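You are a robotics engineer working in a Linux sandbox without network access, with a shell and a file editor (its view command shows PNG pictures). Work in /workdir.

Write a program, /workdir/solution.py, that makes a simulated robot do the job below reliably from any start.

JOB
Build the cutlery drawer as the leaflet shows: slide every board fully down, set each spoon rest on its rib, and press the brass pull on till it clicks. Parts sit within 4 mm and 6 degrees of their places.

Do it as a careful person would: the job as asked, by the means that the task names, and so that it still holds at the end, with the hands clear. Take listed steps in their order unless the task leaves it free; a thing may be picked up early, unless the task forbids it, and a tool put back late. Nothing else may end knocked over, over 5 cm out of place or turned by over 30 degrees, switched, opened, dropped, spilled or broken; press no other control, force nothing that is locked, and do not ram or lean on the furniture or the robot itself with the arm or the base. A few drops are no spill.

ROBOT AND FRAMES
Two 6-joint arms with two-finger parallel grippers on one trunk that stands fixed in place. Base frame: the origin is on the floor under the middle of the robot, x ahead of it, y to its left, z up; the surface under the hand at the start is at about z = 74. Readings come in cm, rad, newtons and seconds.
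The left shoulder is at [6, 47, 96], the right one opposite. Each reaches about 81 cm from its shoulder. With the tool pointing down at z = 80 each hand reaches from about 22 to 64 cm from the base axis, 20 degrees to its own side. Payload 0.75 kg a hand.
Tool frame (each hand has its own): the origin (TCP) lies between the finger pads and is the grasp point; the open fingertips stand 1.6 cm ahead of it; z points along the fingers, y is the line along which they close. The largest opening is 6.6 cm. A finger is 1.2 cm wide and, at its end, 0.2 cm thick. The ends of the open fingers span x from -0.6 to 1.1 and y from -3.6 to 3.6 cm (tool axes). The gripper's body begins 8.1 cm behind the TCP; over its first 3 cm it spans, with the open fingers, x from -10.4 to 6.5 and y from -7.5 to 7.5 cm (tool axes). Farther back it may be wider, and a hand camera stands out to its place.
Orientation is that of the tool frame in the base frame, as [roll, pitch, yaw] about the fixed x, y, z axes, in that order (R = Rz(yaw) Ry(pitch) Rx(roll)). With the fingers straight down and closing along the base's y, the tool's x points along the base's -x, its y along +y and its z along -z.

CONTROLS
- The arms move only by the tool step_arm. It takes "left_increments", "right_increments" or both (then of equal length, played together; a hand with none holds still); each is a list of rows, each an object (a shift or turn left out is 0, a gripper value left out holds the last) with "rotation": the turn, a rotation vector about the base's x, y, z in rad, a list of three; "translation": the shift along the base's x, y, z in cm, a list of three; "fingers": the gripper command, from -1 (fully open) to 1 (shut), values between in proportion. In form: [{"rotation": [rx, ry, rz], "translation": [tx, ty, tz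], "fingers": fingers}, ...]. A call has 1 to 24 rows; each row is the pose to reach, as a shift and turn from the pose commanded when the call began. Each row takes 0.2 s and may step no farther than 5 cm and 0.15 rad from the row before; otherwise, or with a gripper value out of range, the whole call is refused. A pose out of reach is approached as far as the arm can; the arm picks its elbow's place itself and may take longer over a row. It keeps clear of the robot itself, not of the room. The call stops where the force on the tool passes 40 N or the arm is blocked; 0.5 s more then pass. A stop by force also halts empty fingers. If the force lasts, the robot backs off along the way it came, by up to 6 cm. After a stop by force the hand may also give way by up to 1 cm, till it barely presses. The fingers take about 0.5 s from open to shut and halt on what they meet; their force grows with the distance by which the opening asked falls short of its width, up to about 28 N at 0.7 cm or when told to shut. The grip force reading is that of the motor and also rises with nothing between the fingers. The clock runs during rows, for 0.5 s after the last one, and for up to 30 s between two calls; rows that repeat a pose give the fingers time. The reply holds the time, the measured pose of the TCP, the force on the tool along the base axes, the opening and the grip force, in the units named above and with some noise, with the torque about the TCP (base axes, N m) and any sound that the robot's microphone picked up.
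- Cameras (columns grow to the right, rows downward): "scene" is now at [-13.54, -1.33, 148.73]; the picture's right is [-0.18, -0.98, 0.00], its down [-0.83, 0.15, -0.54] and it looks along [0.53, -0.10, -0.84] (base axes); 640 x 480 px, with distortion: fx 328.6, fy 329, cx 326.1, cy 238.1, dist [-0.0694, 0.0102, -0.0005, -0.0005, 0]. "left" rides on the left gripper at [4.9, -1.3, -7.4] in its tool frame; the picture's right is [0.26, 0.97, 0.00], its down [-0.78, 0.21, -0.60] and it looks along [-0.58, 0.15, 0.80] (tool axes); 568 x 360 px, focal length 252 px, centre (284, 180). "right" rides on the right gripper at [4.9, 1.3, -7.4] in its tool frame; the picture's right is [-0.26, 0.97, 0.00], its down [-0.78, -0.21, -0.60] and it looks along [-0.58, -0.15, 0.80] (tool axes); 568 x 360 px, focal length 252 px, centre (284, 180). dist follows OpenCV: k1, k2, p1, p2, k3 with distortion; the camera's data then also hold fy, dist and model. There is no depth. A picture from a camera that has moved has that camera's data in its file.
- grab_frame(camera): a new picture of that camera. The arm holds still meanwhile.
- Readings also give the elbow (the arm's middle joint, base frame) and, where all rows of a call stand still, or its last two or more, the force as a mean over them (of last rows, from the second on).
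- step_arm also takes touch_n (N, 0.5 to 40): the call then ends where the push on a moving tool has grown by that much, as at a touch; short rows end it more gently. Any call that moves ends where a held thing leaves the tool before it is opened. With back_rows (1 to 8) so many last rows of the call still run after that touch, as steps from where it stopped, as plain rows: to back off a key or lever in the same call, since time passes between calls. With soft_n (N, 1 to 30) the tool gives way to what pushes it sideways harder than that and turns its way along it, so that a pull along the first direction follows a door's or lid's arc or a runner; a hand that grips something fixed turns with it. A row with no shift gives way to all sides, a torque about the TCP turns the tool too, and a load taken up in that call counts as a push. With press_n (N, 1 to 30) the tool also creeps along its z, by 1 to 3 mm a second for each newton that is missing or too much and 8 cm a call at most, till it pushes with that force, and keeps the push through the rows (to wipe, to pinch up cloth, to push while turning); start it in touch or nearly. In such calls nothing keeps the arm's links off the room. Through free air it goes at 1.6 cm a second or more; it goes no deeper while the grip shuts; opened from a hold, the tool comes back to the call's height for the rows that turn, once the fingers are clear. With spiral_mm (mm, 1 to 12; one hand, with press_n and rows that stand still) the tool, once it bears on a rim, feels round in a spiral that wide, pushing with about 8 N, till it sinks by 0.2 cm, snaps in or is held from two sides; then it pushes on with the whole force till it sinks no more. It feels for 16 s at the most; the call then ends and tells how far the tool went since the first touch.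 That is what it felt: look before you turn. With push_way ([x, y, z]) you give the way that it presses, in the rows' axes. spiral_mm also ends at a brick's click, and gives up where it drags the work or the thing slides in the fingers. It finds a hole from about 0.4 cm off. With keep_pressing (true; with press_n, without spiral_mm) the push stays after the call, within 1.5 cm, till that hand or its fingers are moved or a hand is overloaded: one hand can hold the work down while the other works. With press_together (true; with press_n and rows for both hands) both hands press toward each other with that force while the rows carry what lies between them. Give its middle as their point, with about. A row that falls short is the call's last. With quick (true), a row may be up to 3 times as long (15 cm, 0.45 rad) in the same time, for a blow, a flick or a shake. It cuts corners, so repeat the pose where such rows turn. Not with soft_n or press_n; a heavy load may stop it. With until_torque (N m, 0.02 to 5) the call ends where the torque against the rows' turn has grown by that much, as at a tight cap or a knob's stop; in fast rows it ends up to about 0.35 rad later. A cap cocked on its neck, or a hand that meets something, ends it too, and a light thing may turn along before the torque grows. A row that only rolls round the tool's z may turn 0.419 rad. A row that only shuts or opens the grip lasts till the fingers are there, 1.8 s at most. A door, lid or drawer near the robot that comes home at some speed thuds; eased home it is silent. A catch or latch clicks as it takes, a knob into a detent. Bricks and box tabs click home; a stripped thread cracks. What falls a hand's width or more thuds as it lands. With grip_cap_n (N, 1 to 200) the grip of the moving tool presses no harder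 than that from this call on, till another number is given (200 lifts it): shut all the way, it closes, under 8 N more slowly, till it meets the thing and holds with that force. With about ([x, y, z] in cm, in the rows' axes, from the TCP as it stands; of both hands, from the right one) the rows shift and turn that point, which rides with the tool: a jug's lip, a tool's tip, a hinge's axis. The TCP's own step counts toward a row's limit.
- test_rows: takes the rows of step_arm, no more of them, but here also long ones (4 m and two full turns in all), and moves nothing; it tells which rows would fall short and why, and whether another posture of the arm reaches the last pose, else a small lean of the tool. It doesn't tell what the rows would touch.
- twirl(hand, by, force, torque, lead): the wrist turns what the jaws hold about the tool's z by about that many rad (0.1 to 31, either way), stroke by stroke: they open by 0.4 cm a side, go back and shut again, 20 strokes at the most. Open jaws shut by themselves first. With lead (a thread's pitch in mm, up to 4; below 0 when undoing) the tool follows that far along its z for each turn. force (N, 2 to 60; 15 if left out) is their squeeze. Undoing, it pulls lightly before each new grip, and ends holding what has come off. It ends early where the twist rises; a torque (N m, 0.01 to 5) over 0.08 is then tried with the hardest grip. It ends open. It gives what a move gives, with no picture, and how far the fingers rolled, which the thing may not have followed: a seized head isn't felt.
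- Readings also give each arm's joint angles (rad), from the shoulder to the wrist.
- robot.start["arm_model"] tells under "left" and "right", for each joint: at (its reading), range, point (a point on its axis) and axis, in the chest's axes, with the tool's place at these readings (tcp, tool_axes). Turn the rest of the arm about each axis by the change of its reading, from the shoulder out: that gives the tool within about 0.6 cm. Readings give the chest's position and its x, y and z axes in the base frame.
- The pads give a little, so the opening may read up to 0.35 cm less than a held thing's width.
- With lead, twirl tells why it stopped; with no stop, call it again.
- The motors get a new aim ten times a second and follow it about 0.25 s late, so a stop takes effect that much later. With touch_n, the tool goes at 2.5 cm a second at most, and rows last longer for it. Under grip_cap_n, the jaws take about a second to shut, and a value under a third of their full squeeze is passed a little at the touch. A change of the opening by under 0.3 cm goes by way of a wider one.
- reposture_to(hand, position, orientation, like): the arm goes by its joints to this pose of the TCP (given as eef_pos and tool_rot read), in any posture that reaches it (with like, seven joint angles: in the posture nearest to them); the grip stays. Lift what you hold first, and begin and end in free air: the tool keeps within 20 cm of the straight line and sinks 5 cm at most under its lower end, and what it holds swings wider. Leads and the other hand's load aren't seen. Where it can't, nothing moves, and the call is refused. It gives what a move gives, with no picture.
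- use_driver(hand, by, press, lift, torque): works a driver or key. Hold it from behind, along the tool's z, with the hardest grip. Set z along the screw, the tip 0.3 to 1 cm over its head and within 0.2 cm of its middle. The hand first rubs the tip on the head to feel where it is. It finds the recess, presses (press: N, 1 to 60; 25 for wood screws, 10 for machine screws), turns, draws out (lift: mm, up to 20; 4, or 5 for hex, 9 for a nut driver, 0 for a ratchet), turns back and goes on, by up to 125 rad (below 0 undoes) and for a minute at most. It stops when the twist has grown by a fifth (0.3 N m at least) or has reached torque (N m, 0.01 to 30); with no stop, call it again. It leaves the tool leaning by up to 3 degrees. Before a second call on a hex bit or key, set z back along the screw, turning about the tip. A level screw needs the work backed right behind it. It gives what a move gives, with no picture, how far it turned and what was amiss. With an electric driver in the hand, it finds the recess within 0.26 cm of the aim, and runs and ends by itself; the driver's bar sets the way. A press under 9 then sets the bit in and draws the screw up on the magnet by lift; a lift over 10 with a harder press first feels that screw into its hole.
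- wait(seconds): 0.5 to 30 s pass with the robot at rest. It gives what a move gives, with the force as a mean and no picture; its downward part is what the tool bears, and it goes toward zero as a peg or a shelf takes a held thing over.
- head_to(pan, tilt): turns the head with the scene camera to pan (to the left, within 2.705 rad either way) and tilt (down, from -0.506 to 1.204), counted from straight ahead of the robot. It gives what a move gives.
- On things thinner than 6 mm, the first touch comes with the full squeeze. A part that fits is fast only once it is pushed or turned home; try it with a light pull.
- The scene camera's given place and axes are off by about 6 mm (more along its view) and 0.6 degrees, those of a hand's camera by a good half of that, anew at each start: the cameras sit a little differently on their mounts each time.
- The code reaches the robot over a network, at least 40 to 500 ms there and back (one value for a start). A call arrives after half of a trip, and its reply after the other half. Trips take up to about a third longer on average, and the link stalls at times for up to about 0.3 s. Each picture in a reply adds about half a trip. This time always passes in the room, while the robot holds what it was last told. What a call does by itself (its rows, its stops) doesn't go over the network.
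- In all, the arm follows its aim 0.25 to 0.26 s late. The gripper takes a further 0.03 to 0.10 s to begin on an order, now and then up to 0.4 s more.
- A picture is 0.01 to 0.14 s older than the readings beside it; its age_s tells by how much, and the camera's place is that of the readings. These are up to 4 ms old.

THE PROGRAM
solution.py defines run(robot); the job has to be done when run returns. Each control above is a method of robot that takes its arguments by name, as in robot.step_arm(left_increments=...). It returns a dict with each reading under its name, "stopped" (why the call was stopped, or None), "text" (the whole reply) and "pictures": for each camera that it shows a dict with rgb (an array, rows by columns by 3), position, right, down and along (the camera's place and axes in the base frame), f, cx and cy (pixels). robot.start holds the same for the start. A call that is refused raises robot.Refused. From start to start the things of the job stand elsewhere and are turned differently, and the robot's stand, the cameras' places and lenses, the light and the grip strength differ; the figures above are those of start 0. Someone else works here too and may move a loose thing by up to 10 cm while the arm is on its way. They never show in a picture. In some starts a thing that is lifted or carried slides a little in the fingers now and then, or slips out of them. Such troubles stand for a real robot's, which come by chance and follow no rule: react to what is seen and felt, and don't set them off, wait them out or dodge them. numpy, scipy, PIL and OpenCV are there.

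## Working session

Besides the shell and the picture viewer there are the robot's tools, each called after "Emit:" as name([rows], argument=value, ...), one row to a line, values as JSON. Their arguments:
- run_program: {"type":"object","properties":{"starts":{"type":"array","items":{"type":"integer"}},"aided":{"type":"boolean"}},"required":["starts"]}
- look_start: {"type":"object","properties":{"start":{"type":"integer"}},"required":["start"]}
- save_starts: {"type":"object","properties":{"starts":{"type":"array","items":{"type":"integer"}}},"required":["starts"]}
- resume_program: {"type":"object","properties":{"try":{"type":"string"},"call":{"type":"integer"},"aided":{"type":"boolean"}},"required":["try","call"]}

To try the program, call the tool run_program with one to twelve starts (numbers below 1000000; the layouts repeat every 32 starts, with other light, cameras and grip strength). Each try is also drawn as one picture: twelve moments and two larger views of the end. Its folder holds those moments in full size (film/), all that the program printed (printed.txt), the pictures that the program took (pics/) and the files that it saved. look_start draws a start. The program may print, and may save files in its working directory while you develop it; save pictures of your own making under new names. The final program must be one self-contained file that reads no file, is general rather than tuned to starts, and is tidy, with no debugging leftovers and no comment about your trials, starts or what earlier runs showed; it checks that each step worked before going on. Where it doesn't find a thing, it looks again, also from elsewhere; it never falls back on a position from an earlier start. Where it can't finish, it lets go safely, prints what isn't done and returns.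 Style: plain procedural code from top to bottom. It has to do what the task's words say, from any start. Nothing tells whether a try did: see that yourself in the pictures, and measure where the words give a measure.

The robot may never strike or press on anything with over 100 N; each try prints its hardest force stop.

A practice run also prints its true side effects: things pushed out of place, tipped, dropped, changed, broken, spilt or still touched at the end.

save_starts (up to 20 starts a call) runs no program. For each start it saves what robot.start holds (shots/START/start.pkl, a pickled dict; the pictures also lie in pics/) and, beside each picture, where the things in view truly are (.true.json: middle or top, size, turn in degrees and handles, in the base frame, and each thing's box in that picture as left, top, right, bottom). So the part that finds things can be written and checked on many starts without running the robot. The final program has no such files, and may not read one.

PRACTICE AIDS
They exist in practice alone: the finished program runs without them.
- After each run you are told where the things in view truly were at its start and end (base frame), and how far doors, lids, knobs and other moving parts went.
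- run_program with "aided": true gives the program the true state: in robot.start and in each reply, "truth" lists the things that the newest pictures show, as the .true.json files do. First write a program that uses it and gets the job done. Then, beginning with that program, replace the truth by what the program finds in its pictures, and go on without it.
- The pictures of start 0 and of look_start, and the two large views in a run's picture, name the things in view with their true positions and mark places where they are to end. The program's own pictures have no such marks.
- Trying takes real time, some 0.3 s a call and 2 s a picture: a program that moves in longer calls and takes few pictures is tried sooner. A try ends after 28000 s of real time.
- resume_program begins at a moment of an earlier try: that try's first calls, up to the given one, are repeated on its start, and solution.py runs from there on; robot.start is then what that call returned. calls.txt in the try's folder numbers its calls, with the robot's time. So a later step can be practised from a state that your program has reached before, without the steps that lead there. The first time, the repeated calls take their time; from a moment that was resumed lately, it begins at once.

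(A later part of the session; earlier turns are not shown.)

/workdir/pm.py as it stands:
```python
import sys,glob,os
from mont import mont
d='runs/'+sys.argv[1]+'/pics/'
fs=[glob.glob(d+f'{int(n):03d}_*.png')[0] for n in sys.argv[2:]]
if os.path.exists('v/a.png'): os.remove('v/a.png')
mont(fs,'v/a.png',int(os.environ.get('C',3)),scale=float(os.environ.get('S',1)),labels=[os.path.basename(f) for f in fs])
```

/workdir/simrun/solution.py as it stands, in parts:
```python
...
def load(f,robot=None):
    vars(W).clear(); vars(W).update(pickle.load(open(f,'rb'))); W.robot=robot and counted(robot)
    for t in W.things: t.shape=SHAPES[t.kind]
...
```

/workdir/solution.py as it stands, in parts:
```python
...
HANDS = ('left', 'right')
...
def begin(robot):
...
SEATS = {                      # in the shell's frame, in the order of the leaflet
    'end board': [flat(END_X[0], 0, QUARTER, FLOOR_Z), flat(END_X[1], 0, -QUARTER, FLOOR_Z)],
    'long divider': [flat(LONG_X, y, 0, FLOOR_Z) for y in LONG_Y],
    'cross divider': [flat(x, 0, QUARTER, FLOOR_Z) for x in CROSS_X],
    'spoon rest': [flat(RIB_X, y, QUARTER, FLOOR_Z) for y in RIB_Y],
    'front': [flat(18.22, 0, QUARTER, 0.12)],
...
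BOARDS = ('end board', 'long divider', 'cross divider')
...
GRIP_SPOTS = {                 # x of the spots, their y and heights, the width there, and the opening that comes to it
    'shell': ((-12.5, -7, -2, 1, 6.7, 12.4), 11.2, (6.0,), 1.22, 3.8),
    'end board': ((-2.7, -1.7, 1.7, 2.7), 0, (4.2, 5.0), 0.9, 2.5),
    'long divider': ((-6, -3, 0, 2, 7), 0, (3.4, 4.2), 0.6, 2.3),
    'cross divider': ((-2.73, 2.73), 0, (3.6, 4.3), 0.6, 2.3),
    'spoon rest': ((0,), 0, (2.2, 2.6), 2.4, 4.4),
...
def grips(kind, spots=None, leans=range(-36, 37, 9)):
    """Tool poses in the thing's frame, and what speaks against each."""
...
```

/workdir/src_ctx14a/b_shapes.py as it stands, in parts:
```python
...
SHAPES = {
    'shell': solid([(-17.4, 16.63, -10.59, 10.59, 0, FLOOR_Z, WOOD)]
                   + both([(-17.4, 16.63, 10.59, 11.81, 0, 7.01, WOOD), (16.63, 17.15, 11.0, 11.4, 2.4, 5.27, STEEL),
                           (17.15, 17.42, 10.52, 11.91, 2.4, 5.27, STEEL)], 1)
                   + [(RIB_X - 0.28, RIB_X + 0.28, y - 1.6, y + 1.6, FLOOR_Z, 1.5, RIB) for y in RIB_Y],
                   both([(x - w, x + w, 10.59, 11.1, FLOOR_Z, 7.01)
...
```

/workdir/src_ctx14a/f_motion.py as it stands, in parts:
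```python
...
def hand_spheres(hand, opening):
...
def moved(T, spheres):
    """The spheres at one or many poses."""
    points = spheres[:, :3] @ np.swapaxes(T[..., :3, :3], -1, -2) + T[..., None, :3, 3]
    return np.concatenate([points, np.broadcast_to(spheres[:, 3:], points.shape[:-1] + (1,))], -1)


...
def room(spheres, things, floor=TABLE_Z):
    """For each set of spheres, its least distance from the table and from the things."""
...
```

View /workdir/v/b.png

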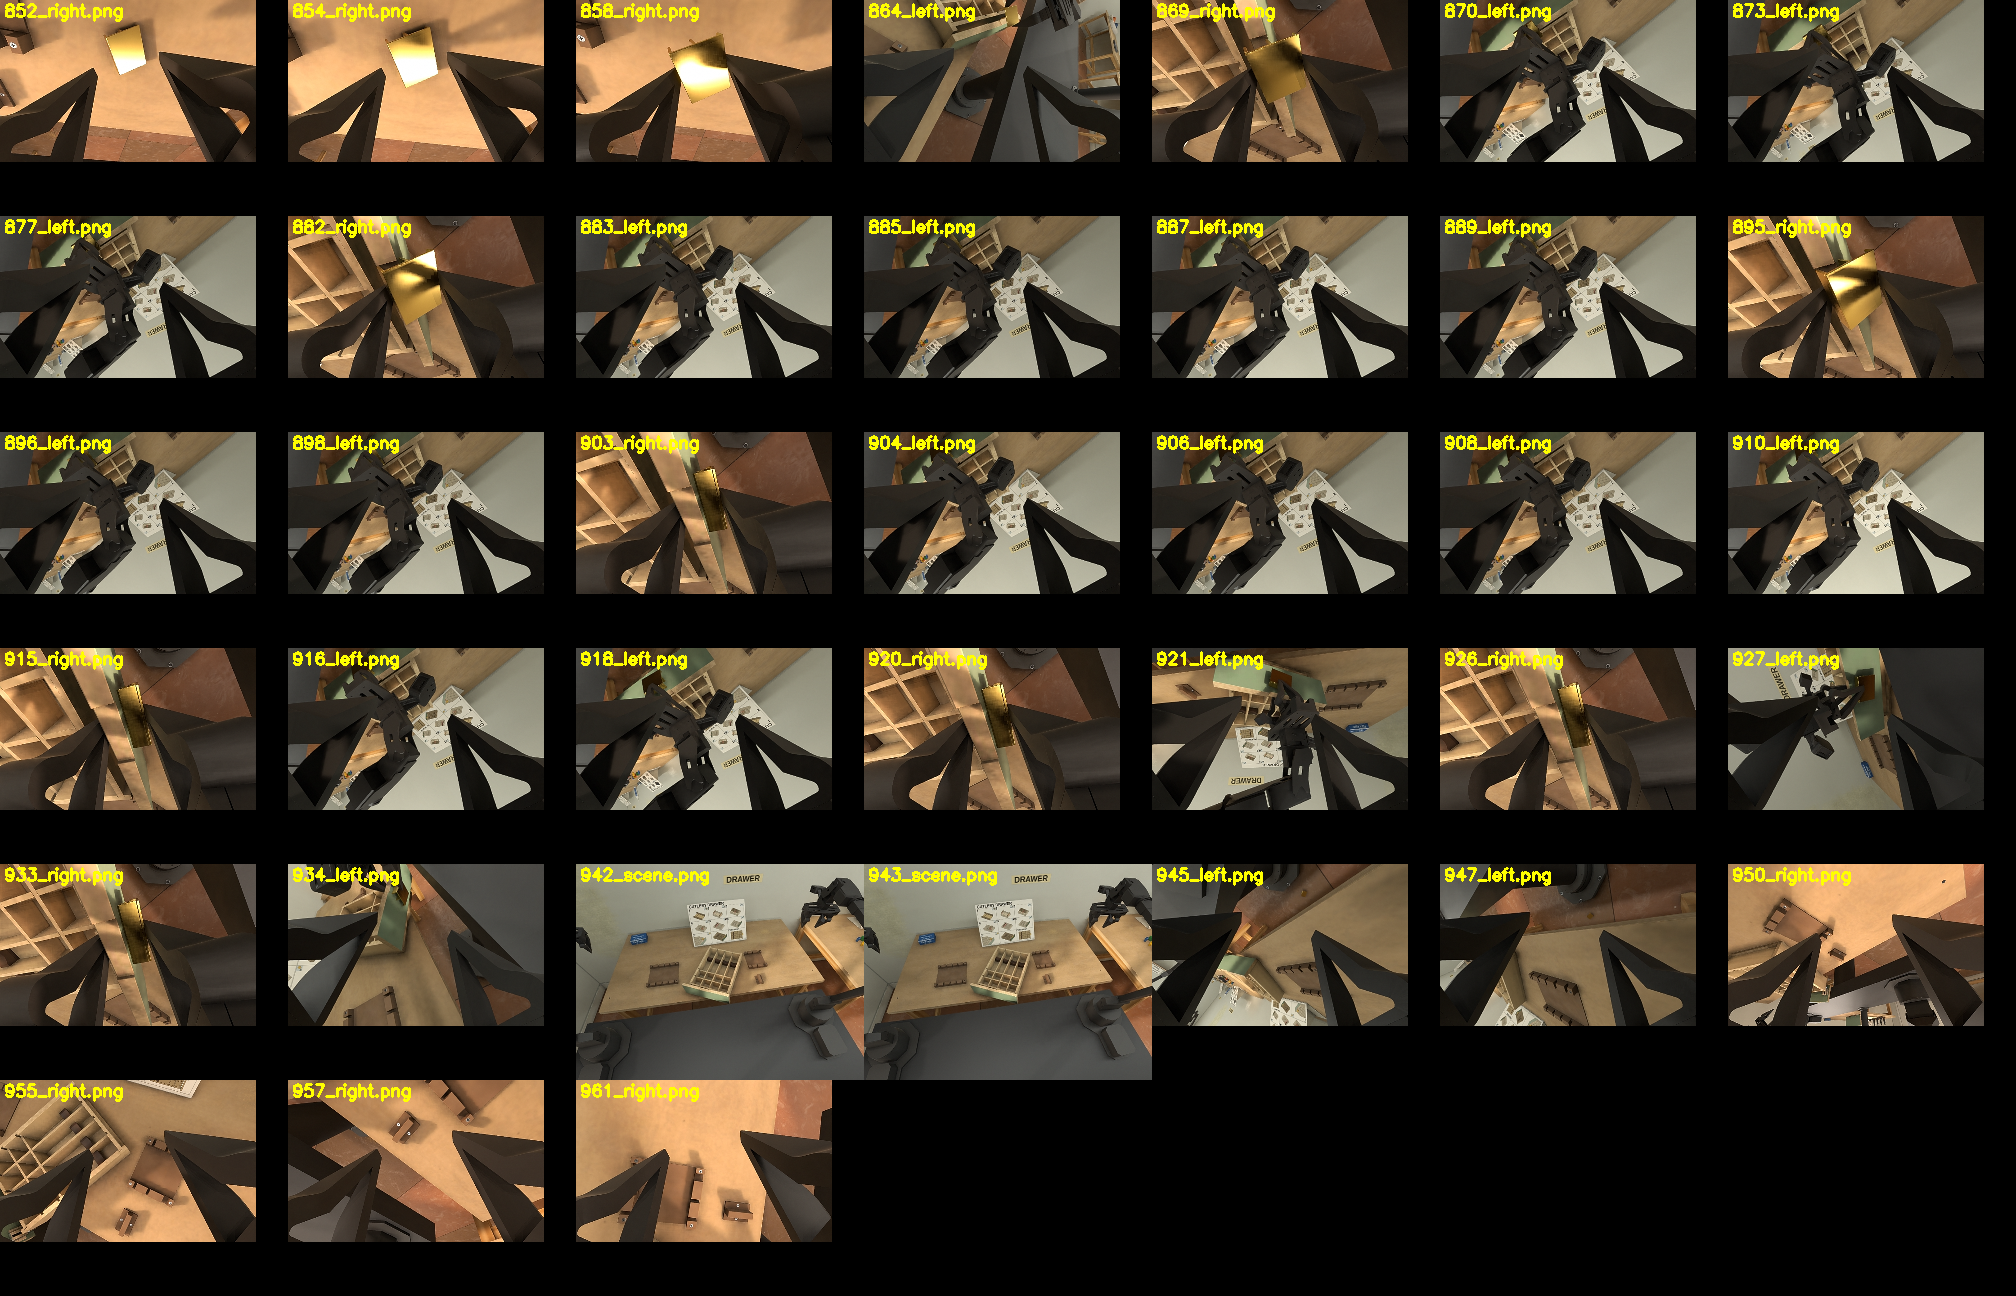

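View /workdir/v/a.png

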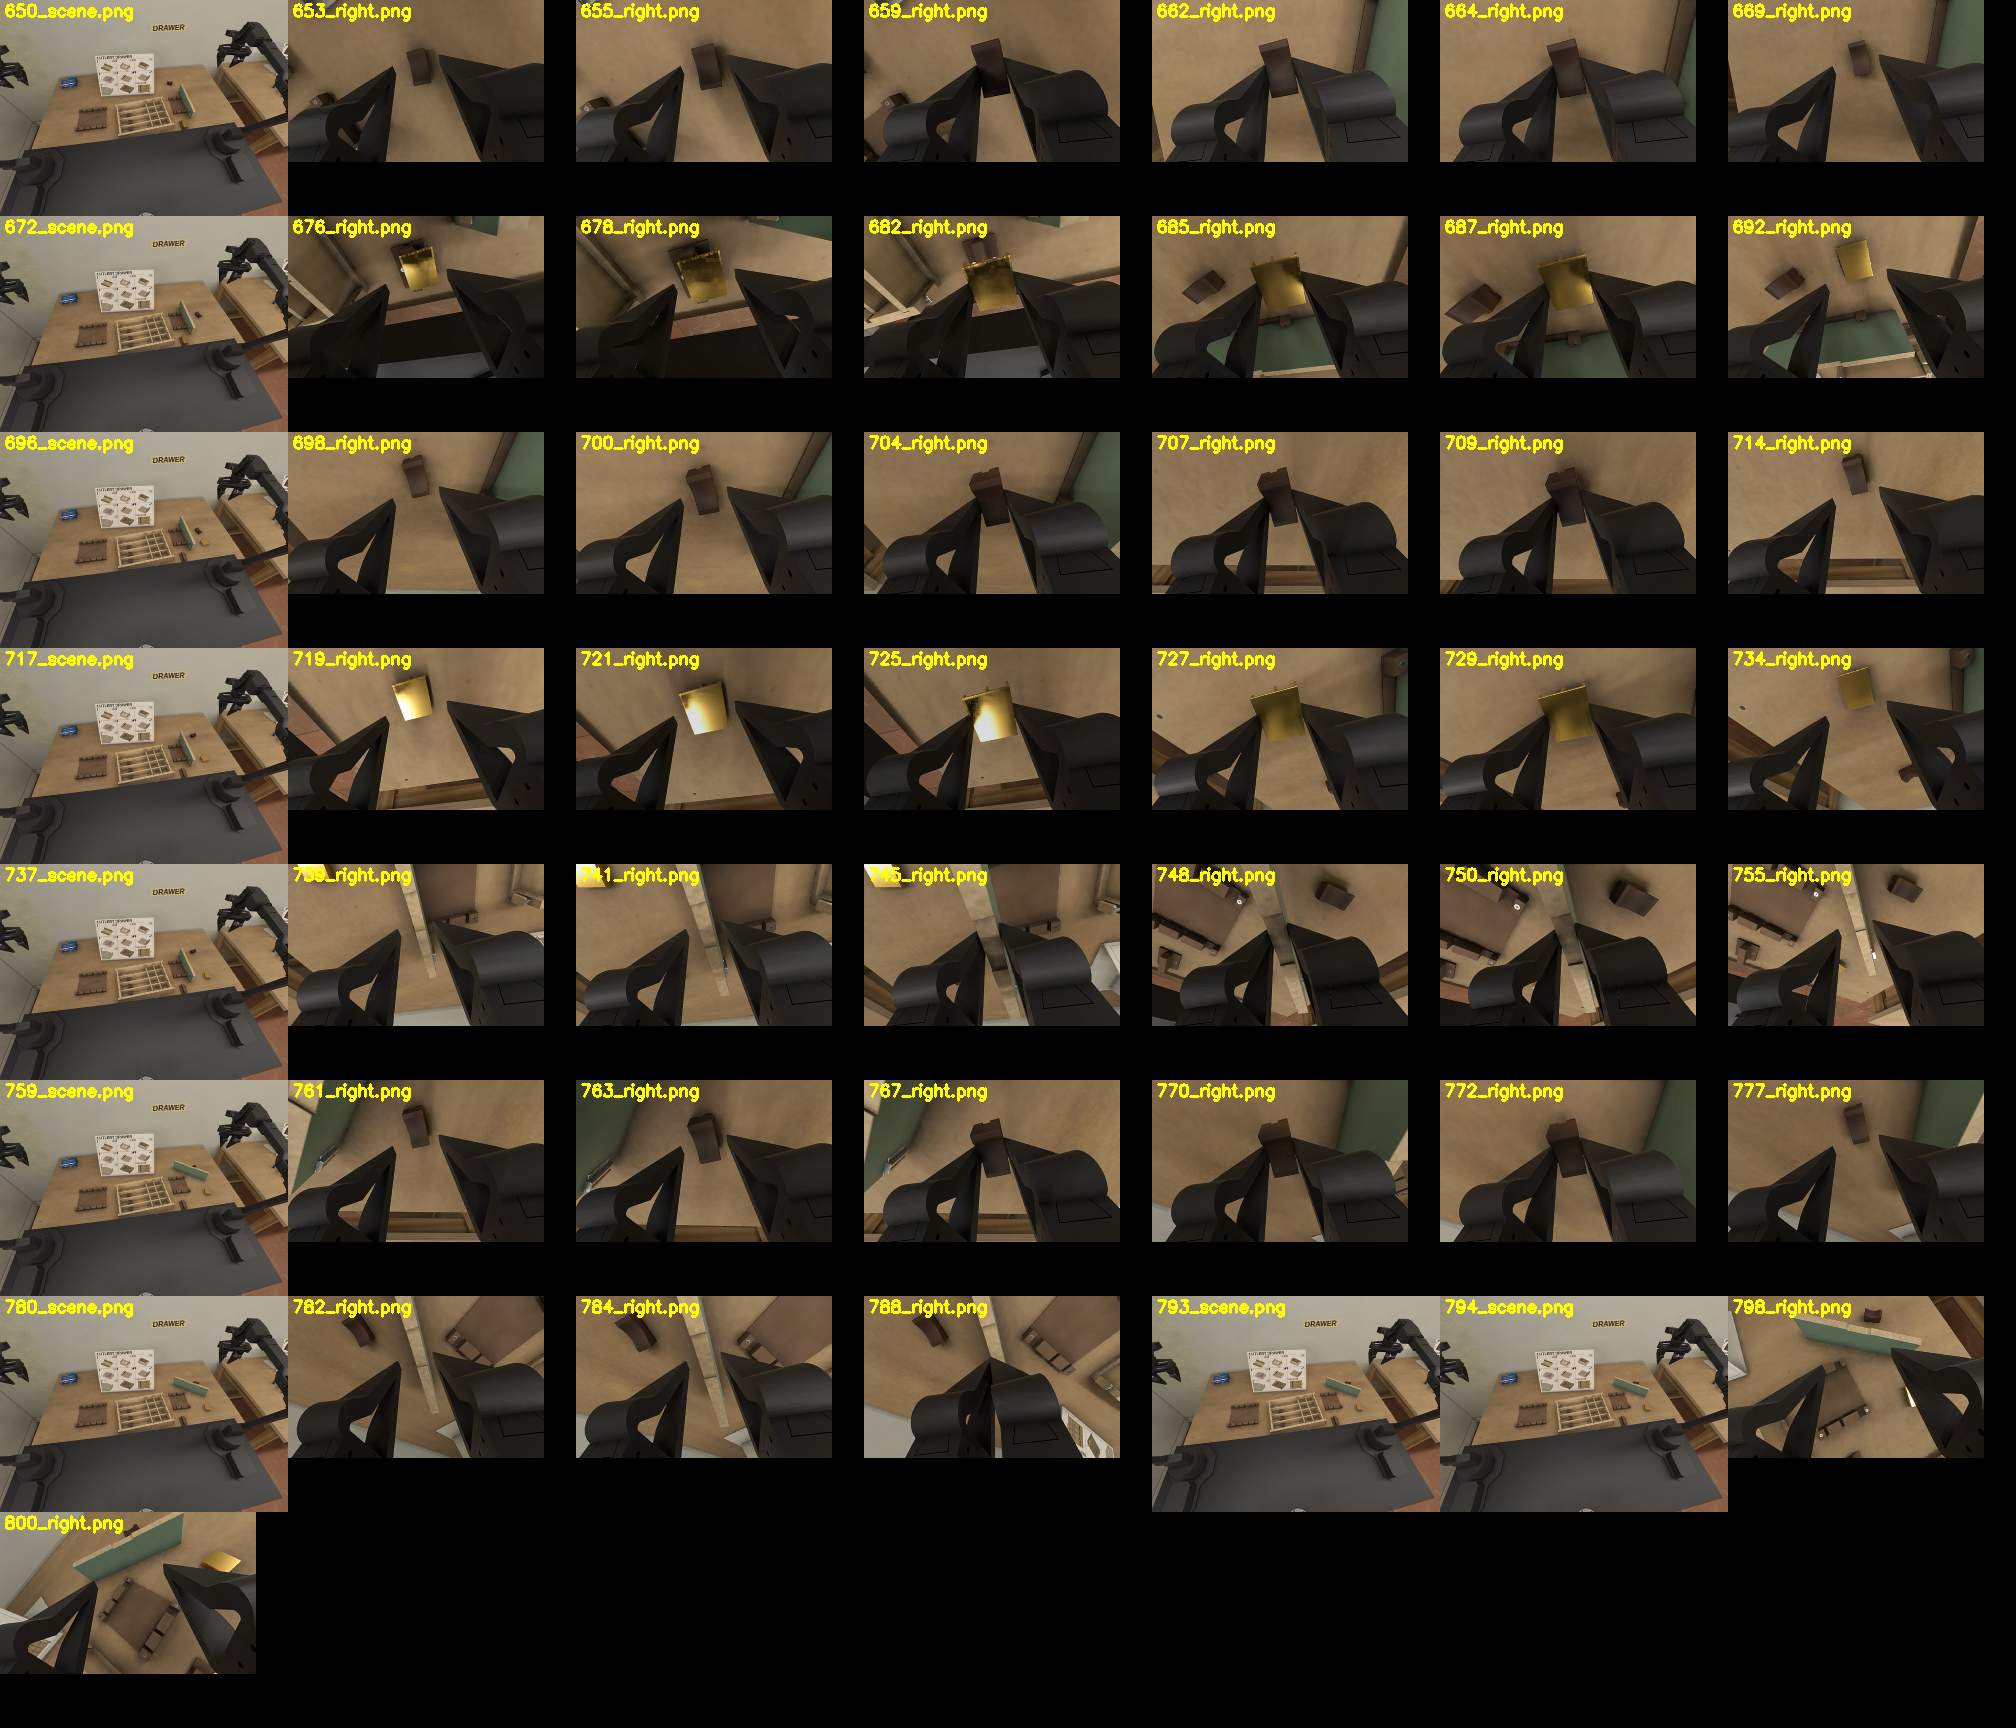

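```bash
cd /workdir; rm -f v/a.png; S=1.1 C=3 python pm.py 047_start8208 869 882 895 903 915 921 927 934 883; cat > t15.py <<'E'
from solution import *
import solution as S, pickle
st=pickle.load(open(sorted(__import__('glob').glob('shots/*/start.pkl'))[0],'rb'))
class R:
    start=st
    Refused=Exception
begin(R)
built=[(SHAPES['shell'],np.eye(4))]+[(SHAPES[k],T) for k in BOARDS for T in SEATS[k]]
poses,costs=grips('spoon rest')
np.set_printoptions(precision=2,suppress=True,linewidth=200)
for hand in HANDS:
    sp=hand_spheres(hand,GRIP_SPOTS['spoon rest'][3]+0.8)
    for seat in range(4):
        g=SEATS['spoon rest'][seat]
        print(hand,seat,room(moved(g@poses,sp),built,0))
E
python t15.py; cat src/f_motion.py | sed -n 1,244p; grep -n "pull" -A6 src/b_shapes.py | head -60
```

```text
left 0 [-1.41 -1.31 -0.77 -0.14  0.52  0.07 -0.53 -1.1  -1.04 -1.55 -1.43 -0.88 -0.36  0.32  0.22 -0.38 -1.   -1.18 -1.41 -1.   -0.54 -0.03  0.52  0.37 -0.18 -0.7  -1.04 -1.55 -1.16 -0.7  -0.2   0.35  0.41
 -0.06 -0.62 -1.17]
left 1 [-1.31 -1.33 -0.38  0.22  0.6   0.07 -0.53 -1.1  -2.08 -1.04 -1.1  -0.53  0.07  0.6   0.22 -0.38 -1.   -1.18 -1.31 -0.93 -0.06  0.41  0.75  0.37 -0.18 -0.7  -1.68 -1.04 -0.7  -0.18  0.37  0.75  0.41
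 -0.06 -0.62 -1.17]
left 2 [-1.18 -1.   -0.38  0.22  0.6   0.07 -0.53 -1.1  -1.04 -2.08 -1.1  -0.53  0.07  0.6   0.22 -0.38 -1.33 -1.31 -1.17 -0.62 -0.06  0.41  0.75  0.37 -0.18 -0.7  -1.04 -1.68 -0.7  -0.18  0.37  0.75  0.41
 -0.06 -0.93 -1.31]
left 3 [-1.18 -1.   -0.38  0.22  0.32 -0.36 -0.88 -1.43 -1.55 -1.04 -1.1  -0.53  0.07  0.52 -0.14 -0.77 -1.31 -1.41 -1.17 -0.62 -0.06  0.41  0.35 -0.2  -0.7  -1.16 -1.55 -1.04 -0.7  -0.18  0.37  0.52 -0.03
 -0.54 -1.   -1.41]
right 0 [-1.41 -1.31 -0.77 -0.14  0.52  0.07 -0.53 -1.1  -1.04 -1.55 -1.43 -0.88 -0.36  0.32  0.22 -0.38 -1.   -1.18 -1.41 -1.   -0.54 -0.03  0.52  0.37 -0.18 -0.7  -1.04 -1.55 -1.16 -0.7  -0.2   0.35  0.41
 -0.06 -0.62 -1.17]
right 1 [-1.31 -1.33 -0.38  0.22  0.6   0.07 -0.53 -1.1  -2.08 -1.04 -1.1  -0.53  0.07  0.6   0.22 -0.38 -1.   -1.18 -1.31 -0.93 -0.06  0.41  0.75  0.37 -0.18 -0.7  -1.68 -1.04 -0.7  -0.18  0.37  0.75  0.41
 -0.06 -0.62 -1.17]
right 2 [-1.18 -1.   -0.38  0.22  0.6   0.07 -0.53 -1.1  -1.04 -2.08 -1.1  -0.53  0.07  0.6   0.22 -0.38 -1.33 -1.31 -1.17 -0.62 -0.06  0.41  0.75  0.37 -0.18 -0.7  -1.04 -1.68 -0.7  -0.18  0.37  0.75  0.41
 -0.06 -0.93 -1.31]
right 3 [-1.18 -1.   -0.38  0.22  0.32 -0.36 -0.88 -1.43 -1.55 -1.04 -1.1  -0.53  0.07  0.52 -0.14 -0.77 -1.31 -1.41 -1.17 -0.62 -0.06  0.41  0.35 -0.2  -0.7  -1.16 -1.55 -1.04 -0.7  -0.18  0.37  0.52 -0.03
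 -0.54 -1.   -1.41]
# ------------------------------------------------------------------ room to move
# Hands, arms and loads are sets of spheres (x, y, z, radius); the things are boxes.

def hand_spheres(hand, opening):
    spheres = [(5.9, 1.5 * MIRROR[hand], -8, 1.7)] + [(x, 0, -12.6, 3.0) for x in (-4, -6.3, -8.6)]
    spheres += [(x, y, -9.5, 1.8) for x in (-1.1, 1.3) for y in np.linspace(-6, 6, 6)]
    spheres += [(0, 0, z, 3.7) for z in (-13, -17, -21)]
    for back in (0.15, 0.5, 0.95, 1.5, 2.2, 3.0, 4.0, 5.2, 6.6, 8.2):
        radius = 0.1 + 0.17 * back
        for x in np.linspace(radius - 0.35 - 0.33 * min(back, 7), 0.8 + 0.21 * back - radius, 3):
            spheres += [(x, s * (opening / 2 + 0.09 * back + radius), 1.62 - back, radius) for s in (-1, 1)]
    return np.array(spheres)


def moved(T, spheres):
    """The spheres at one or many poses."""
    points = spheres[:, :3] @ np.swapaxes(T[..., :3, :3], -1, -2) + T[..., None, :3, 3]
    return np.concatenate([points, np.broadcast_to(spheres[:, 3:], points.shape[:-1] + (1,))], -1)


def arm_spheres(hand, joints):
    """Spheres of the arm, the hand and what it holds, for a list of postures."""
    riding, load = hand_spheres(hand, W.opening[hand]), W.held[hand]
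    if load:
        riding = np.vstack([riding, np.pad(carry(load.T, load.shape.outline), ((0, 0), (0, 1)))])
    tool, elbow, wrist = [np.array(x) for x in zip(*[links(hand, q)[:3] for q in joints])]
    limbs = [a + (elbow - a) * share for a in (wrist, shoulder(hand)) for share in np.linspace(0.15, 1, 6)]
    return np.concatenate([moved(tool, riding), np.pad(np.stack(limbs, 1), ((0, 0), (0, 0), (0, 1)), constant_values=4.5)], 1)


def box_distance(points, low, high):
    beyond = np.maximum(low - points, points - high)
    return np.sqrt((np.maximum(beyond, 0) ** 2).sum(-1)) + np.minimum(beyond.max(-1), 0)


def obstacles(but=()):
    standing = [thing for thing in W.things if thing not in but and thing not in W.held.values()]
    return [(thing.shape, place(thing)) for thing in standing] + [(PLATE, np.eye(4)), (MAST, np.eye(4))]


def room(spheres, things, floor=TABLE_Z):
    """For each set of spheres, its least distance from the table and from the things."""
    points, radius = spheres[..., :3], spheres[..., 3]
    gap = points[..., 2] - floor
    for shape, T in things:
        local = (points - T[:3, 3]) @ T[:3, :3]
        distance = box_distance(local, shape.low, shape.high)
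        near = distance - radius < 3
        distance[near] = box_distance(local[near][:, None], shape.boxes[:, :, 0], shape.boxes[:, :, 1]).min(1)
        gap = np.minimum(gap, distance)
    return (gap - radius).min(-1)


def apart(spheres, others):
    """For each set of spheres, its least distance from the others; an arm's place is less sure than a thing's."""
    others = others[(others[:, 3] > 1) | (np.arange(len(others)) % 3 == 0)]
    return np.array([(cdist(s[:, :3], others[:, :3]) - s[:, 3:] - others[:, 3]).min() for s in spheres]) - 1.5


def arm_room(hand, joints):
    spheres, other = arm_spheres(hand, joints), OTHER[hand]
    return np.minimum(room(spheres, obstacles()), apart(spheres, arm_spheres(other, [true_joints(other)])[0]))


# ------------------------------------------------------------------ moving

def finger_command(opening):
    return float(np.clip(1 - opening / 3.3, -1, 1))


def step(hand, rows, **options):
    read(W.robot.step_arm(**{hand + '_increments': rows}, **options))
    return not W.reply['stopped'] and 'out of reach' not in W.reply['text']


def send(hand, aims, opening=None, **options):
    """Commands the tool through these poses, a row or more for each. Tells whether it ran to the end."""
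    poses = [W.aim[hand]]
    for T in aims:
        start, way = poses[-1], offset(poses[-1], T)
        count = int(max(np.linalg.norm(way[:3]) / 4.5, np.linalg.norm(way[3:]) / 0.135)) + 1
        poses += [between(start, T, (k + 1) / count) for k in range(count)]
    poses = poses[1:]
    while poses:
        start, rows = W.aim[hand], []
        for T in poses[:24]:
            turn = rotvec(T[:3, :3] @ start[:3, :3].T)
            if np.linalg.norm(turn) > 1.5:
                break
            rows.append({'translation': (T[:3, 3] - start[:3, 3]).tolist(), 'rotation': turn.tolist()})
            if opening is not None:
                rows[-1]['fingers'] = finger_command(opening)
        if not step(hand, rows, **options):
            W.aim[hand] = tool_at(hand, W.q[hand] + W.friction[hand][:, 0])
            return False
        W.aim[hand], poses = poses[len(rows) - 1], poses[len(rows):]
    return True


def learn_friction(hand, behind, direction, distance):
    """Takes in by how much the joints that have just moved are behind their commands."""
    drift = np.stack([np.full(6, 0.015), DEAD_BAND / 4], 1) ** 2 * (distance + 0.005)
    cov, H = W.friction_cov[hand] + drift[:, None] * np.eye(2), np.stack([np.abs(direction), direction], 1)
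    reach = (cov @ H[:, :, None])[..., 0]
    gain = reach / ((reach * H).sum(1) + 0.0015 ** 2)[:, None]
    W.friction[hand] += gain * np.clip(behind - (W.friction[hand] * H).sum(1), -0.03, 0.03)[:, None]
    W.friction[hand][:, 1] = W.friction[hand][:, 1].clip(DEAD_BAND / 3, DEAD_BAND * 2)
    W.friction_cov[hand] = cov - gain[:, :, None] * reach[:, None]


def drive(hand, path, opening=None, free=True):
    """Leads the joints along the path, with commands that allow for their sag and friction; in free air it learns these.

    Small steps of the command are followed only roughly, so it ends with a twitch of the last joint. After that
    the big joints are relieved, or they would creep on."""
    (sag, band), start, path = W.friction[hand].T, W.q[hand], np.array(path) - W.arm[hand].T
    path = np.vstack([path, path[-1], path[-1] + [0, 0, 0, 0, 0, 0.03], path[-1]])
    lead, commands = np.zeros(6), []
    for before, goal in zip(np.vstack([start, path]), path):
        lead = np.clip(lead + 6 * (goal - before), -band, band)
        commands.append(goal + sag + lead)
    if not send(hand, [tool_at(hand, q) for q in commands + [commands[-1] - lead * [1, 1, 1, 0, 0, 0]]], opening):
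        return False
    gone = W.q[hand] - start
    direction = np.where(np.abs(lead) > 0.95 * band, np.sign(lead), np.sign(gone) * (np.abs(gone) > 0.003))
    learn_friction(hand, commands[-1] - W.q[hand], direction * free, np.linalg.norm(gone))
    return True


def paced(hand, corners, pace):
    """Postures, one a row, along straight joint moves between the corners, easing in and out."""
    dense = np.vstack([np.linspace(a, b, 12, endpoint=False) for a, b in zip(corners, corners[1:])] + [corners[-1]])
    tools = [tool_at(hand, q) for q in dense]
    steps = np.array([offset(a, b) for a, b in zip(tools, tools[1:])])
    length = np.r_[0, np.cumsum(np.max([np.linalg.norm(steps[:, :3], axis=1) / 4, np.linalg.norm(steps[:, 3:], axis=1) / 0.125,
                                        np.abs(np.diff(dense, axis=0)).max(1) / 0.14], 0) + 1e-9)]
    count = int(length[-1] / pace) + 3
    speed = np.minimum(np.minimum(np.arange(count) + 1, count - np.arange(count)), 3.0)
    return np.array([np.interp(np.cumsum(speed) / speed.sum() * length[-1], length, joint) for joint in dense.T]).T


def raised(q, angle):
    return np.clip(q + angle * np.array([0, -1, 0, 0, np.cos(q[3]), 0]), JOINT_LOW, JOINT_HIGH)


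def above(hand, T, height):
    """A posture with the hand about this high over T."""
    straight = max([z for z in np.linspace(0, height, 8) if joints_for(hand, shift(z=z) @ T)[1] > 0], default=0)
    return raised(joints_for(hand, shift(z=straight) @ T)[0], (height - straight) / 50)


def in_the_clear(hand, postures, ends):
    """Which postures keep their distance; near the ends of a way they need not keep more than these do."""
    needed = np.min([np.abs(postures - q).max(1) * 6 + gap - 0.3 for q, gap in ends], 0)
    return arm_room(hand, postures) > np.minimum(needed, 2.5)


def route(hand, goal):
    """Corners of a joint path to the goal that keeps clear of everything, or None."""
    start = true_joints(hand)
    ends = list(zip((start, goal), arm_room(hand, [start, goal])))
    if ends[1][1] < 0:
        return None
    stops = [raised(q, angle) for q in (start, goal) for angle in (0.1, 0.25, 0.45)] + [PARKED]
    stops += [above(hand, tool_at(hand, q), height) for q in (start, goal) for height in (4, 9)]
    for q in (start, goal, (start + goal) / 2):
        stops += [raised(q + W.random.normal(size=6) * [0.25, 0.15, 0.3, 0.2, 0.3, 0.5], 0.2) for _ in range(14)]
    stops = np.array(stops)
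    stops = np.vstack([start, goal, stops[in_the_clear(hand, stops, ends)]])
    length, tested = cdist(stops, stops, w=[2, 3, 2, 1, 1, 0.5]) + 0.1, set()
    for _ in range(120):
        before, path = dijkstra(length, indices=0, return_predecessors=True)[1], [1]
        while before[path[0]] >= 0:
            path.insert(0, before[path[0]])
        for leg in sorted(set(zip(path, path[1:])) - tested):
            if not in_the_clear(hand, paced(hand, stops[list(leg)], 0.5), ends).all():
                length[leg] = length[leg[::-1]] = 0
                break
            tested.add(leg)
        else:
            return stops[path] if len(path) > 1 else None
    return None


def travel(hand, goal, opening=None):
    """Takes the arm to a posture, sending the other one away if it is in the way."""
    if np.abs(goal - true_joints(hand)).max() < 0.03:
        return True
    corners, other = route(hand, goal), OTHER[hand]
    if corners is None and not W.held[other] and route(other, PARKED) is not None:
        park(other)
        corners = route(hand, goal)
    return corners is not None and drive(hand, paced(hand, corners, 0.75 if W.held[hand] else 1.0), opening)


def park(hand):
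    """Takes the arm out of the way. There the robot is told the pose outright, so that its command is known exactly."""
    if np.abs(PARKED - true_joints(hand)).max() > 0.1 and travel(hand, PARKED):
        T = tool_at(hand, PARKED)
        angles = np.array([np.arctan2(T[2, 1], T[2, 2]), -np.arcsin(T[2, 0]), yaw_of(T)])
        read(W.robot.reposture_to(hand=hand, position=T[:3, 3].tolist(), orientation=angles.tolist(),
                                  like=np.insert(PARKED, 2, 0).tolist()))
        W.aim[hand], W.friction[hand][:, 0] = T, SAG


def joints_to(hand, frame, T, q=None):
    """The posture, near the present one, that brings the hand or what it holds to T."""
    return joints_near(hand, T @ inv(place_in(frame, W.arm[hand])), true_joints(hand) if q is None else q)


def line(hand, frame, T, stride):
    """Postures that take the hand or what it holds straight to T, by about stride a row."""
    start, path = place(frame), [true_joints(hand)]
    way = offset(start, T)
    count = int(max(np.linalg.norm(way[:3]), 20 * np.linalg.norm(way[3:])) / stride) + 1
    for k in range(count):
        path.append(joints_to(hand, frame, between(start, T, (k + 1) / count), path[-1]))
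    return path[1:]


def glide(hand, frame, T, stride=1.0, opening=None, free=True):
    return drive(hand, line(hand, frame, T, stride), opening, free)


def settle(hand, frame, T, tolerance, tries=4):
    """Brings the hand or what it holds to T within the tolerance. Where it can, it uses the wrist, which sticks least."""
    for _ in range(tries):
        now, q = place(frame), true_joints(hand)
        miss = offset(now, T) / tolerance
        if np.abs(miss).max() < 1:
            return True
        J = np.kron(np.eye(2), now[:3, :3].T) @ joint_twists(hand, q, now[:3, 3]) / tolerance[:, None]
        turn = np.linalg.lstsq(J[:, 3:], miss, rcond=None)[0]
        if np.abs(miss - J[:, 3:] @ turn).max() < 0.85:
            drive(hand, [q + np.r_[0, 0, 0, turn]])
        else:
            drive(hand, line(hand, frame, T, 0.5))
    return np.abs(offset(place(frame), T) / tolerance).max() < 1


def set_fingers(hand, opening):
    step(hand, [{'fingers': finger_command(opening)}] * 2)


148:    'pull': solid([(-2.5, 2.5, -2.98, 0.98, 1.42, 1.6, BRASS), (-2.5, 2.5, -2.98, -2.78, 0.84, 1.42, BRASS)]
149-                  + both([(-2.5, 2.5, 0.78, 0.98, 0, 1.42, BRASS)], 1)),
150-    'left rack': solid([(-7.7, 7.7, -9.55, 10.45, 0, 0.6, WALNUT)] + both([(6.3, 7.7, -9.55, 10.45, 0.6, 2, WALNUT)], 0)),
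151-    'right rack': solid([(-6.7, 6.7, -6.75, 6.05, 0, 0.6, WALNUT)] + both([(5.3, 6.7, -6.75, 6.05, 0.6, 2, WALNUT)], 0)
152-                        + [(-20.1, -13.7, 0.1, 4.4, 0, 0.4, WALNUT), (-19.9, -13.9, 1.55, 2.85, 0.4, 2.3, WALNUT)]),
153-    'leaflet': solid([(-21, 21, -0.2, 0.2, 0, 29.7, PAPER)]),
154-}
```

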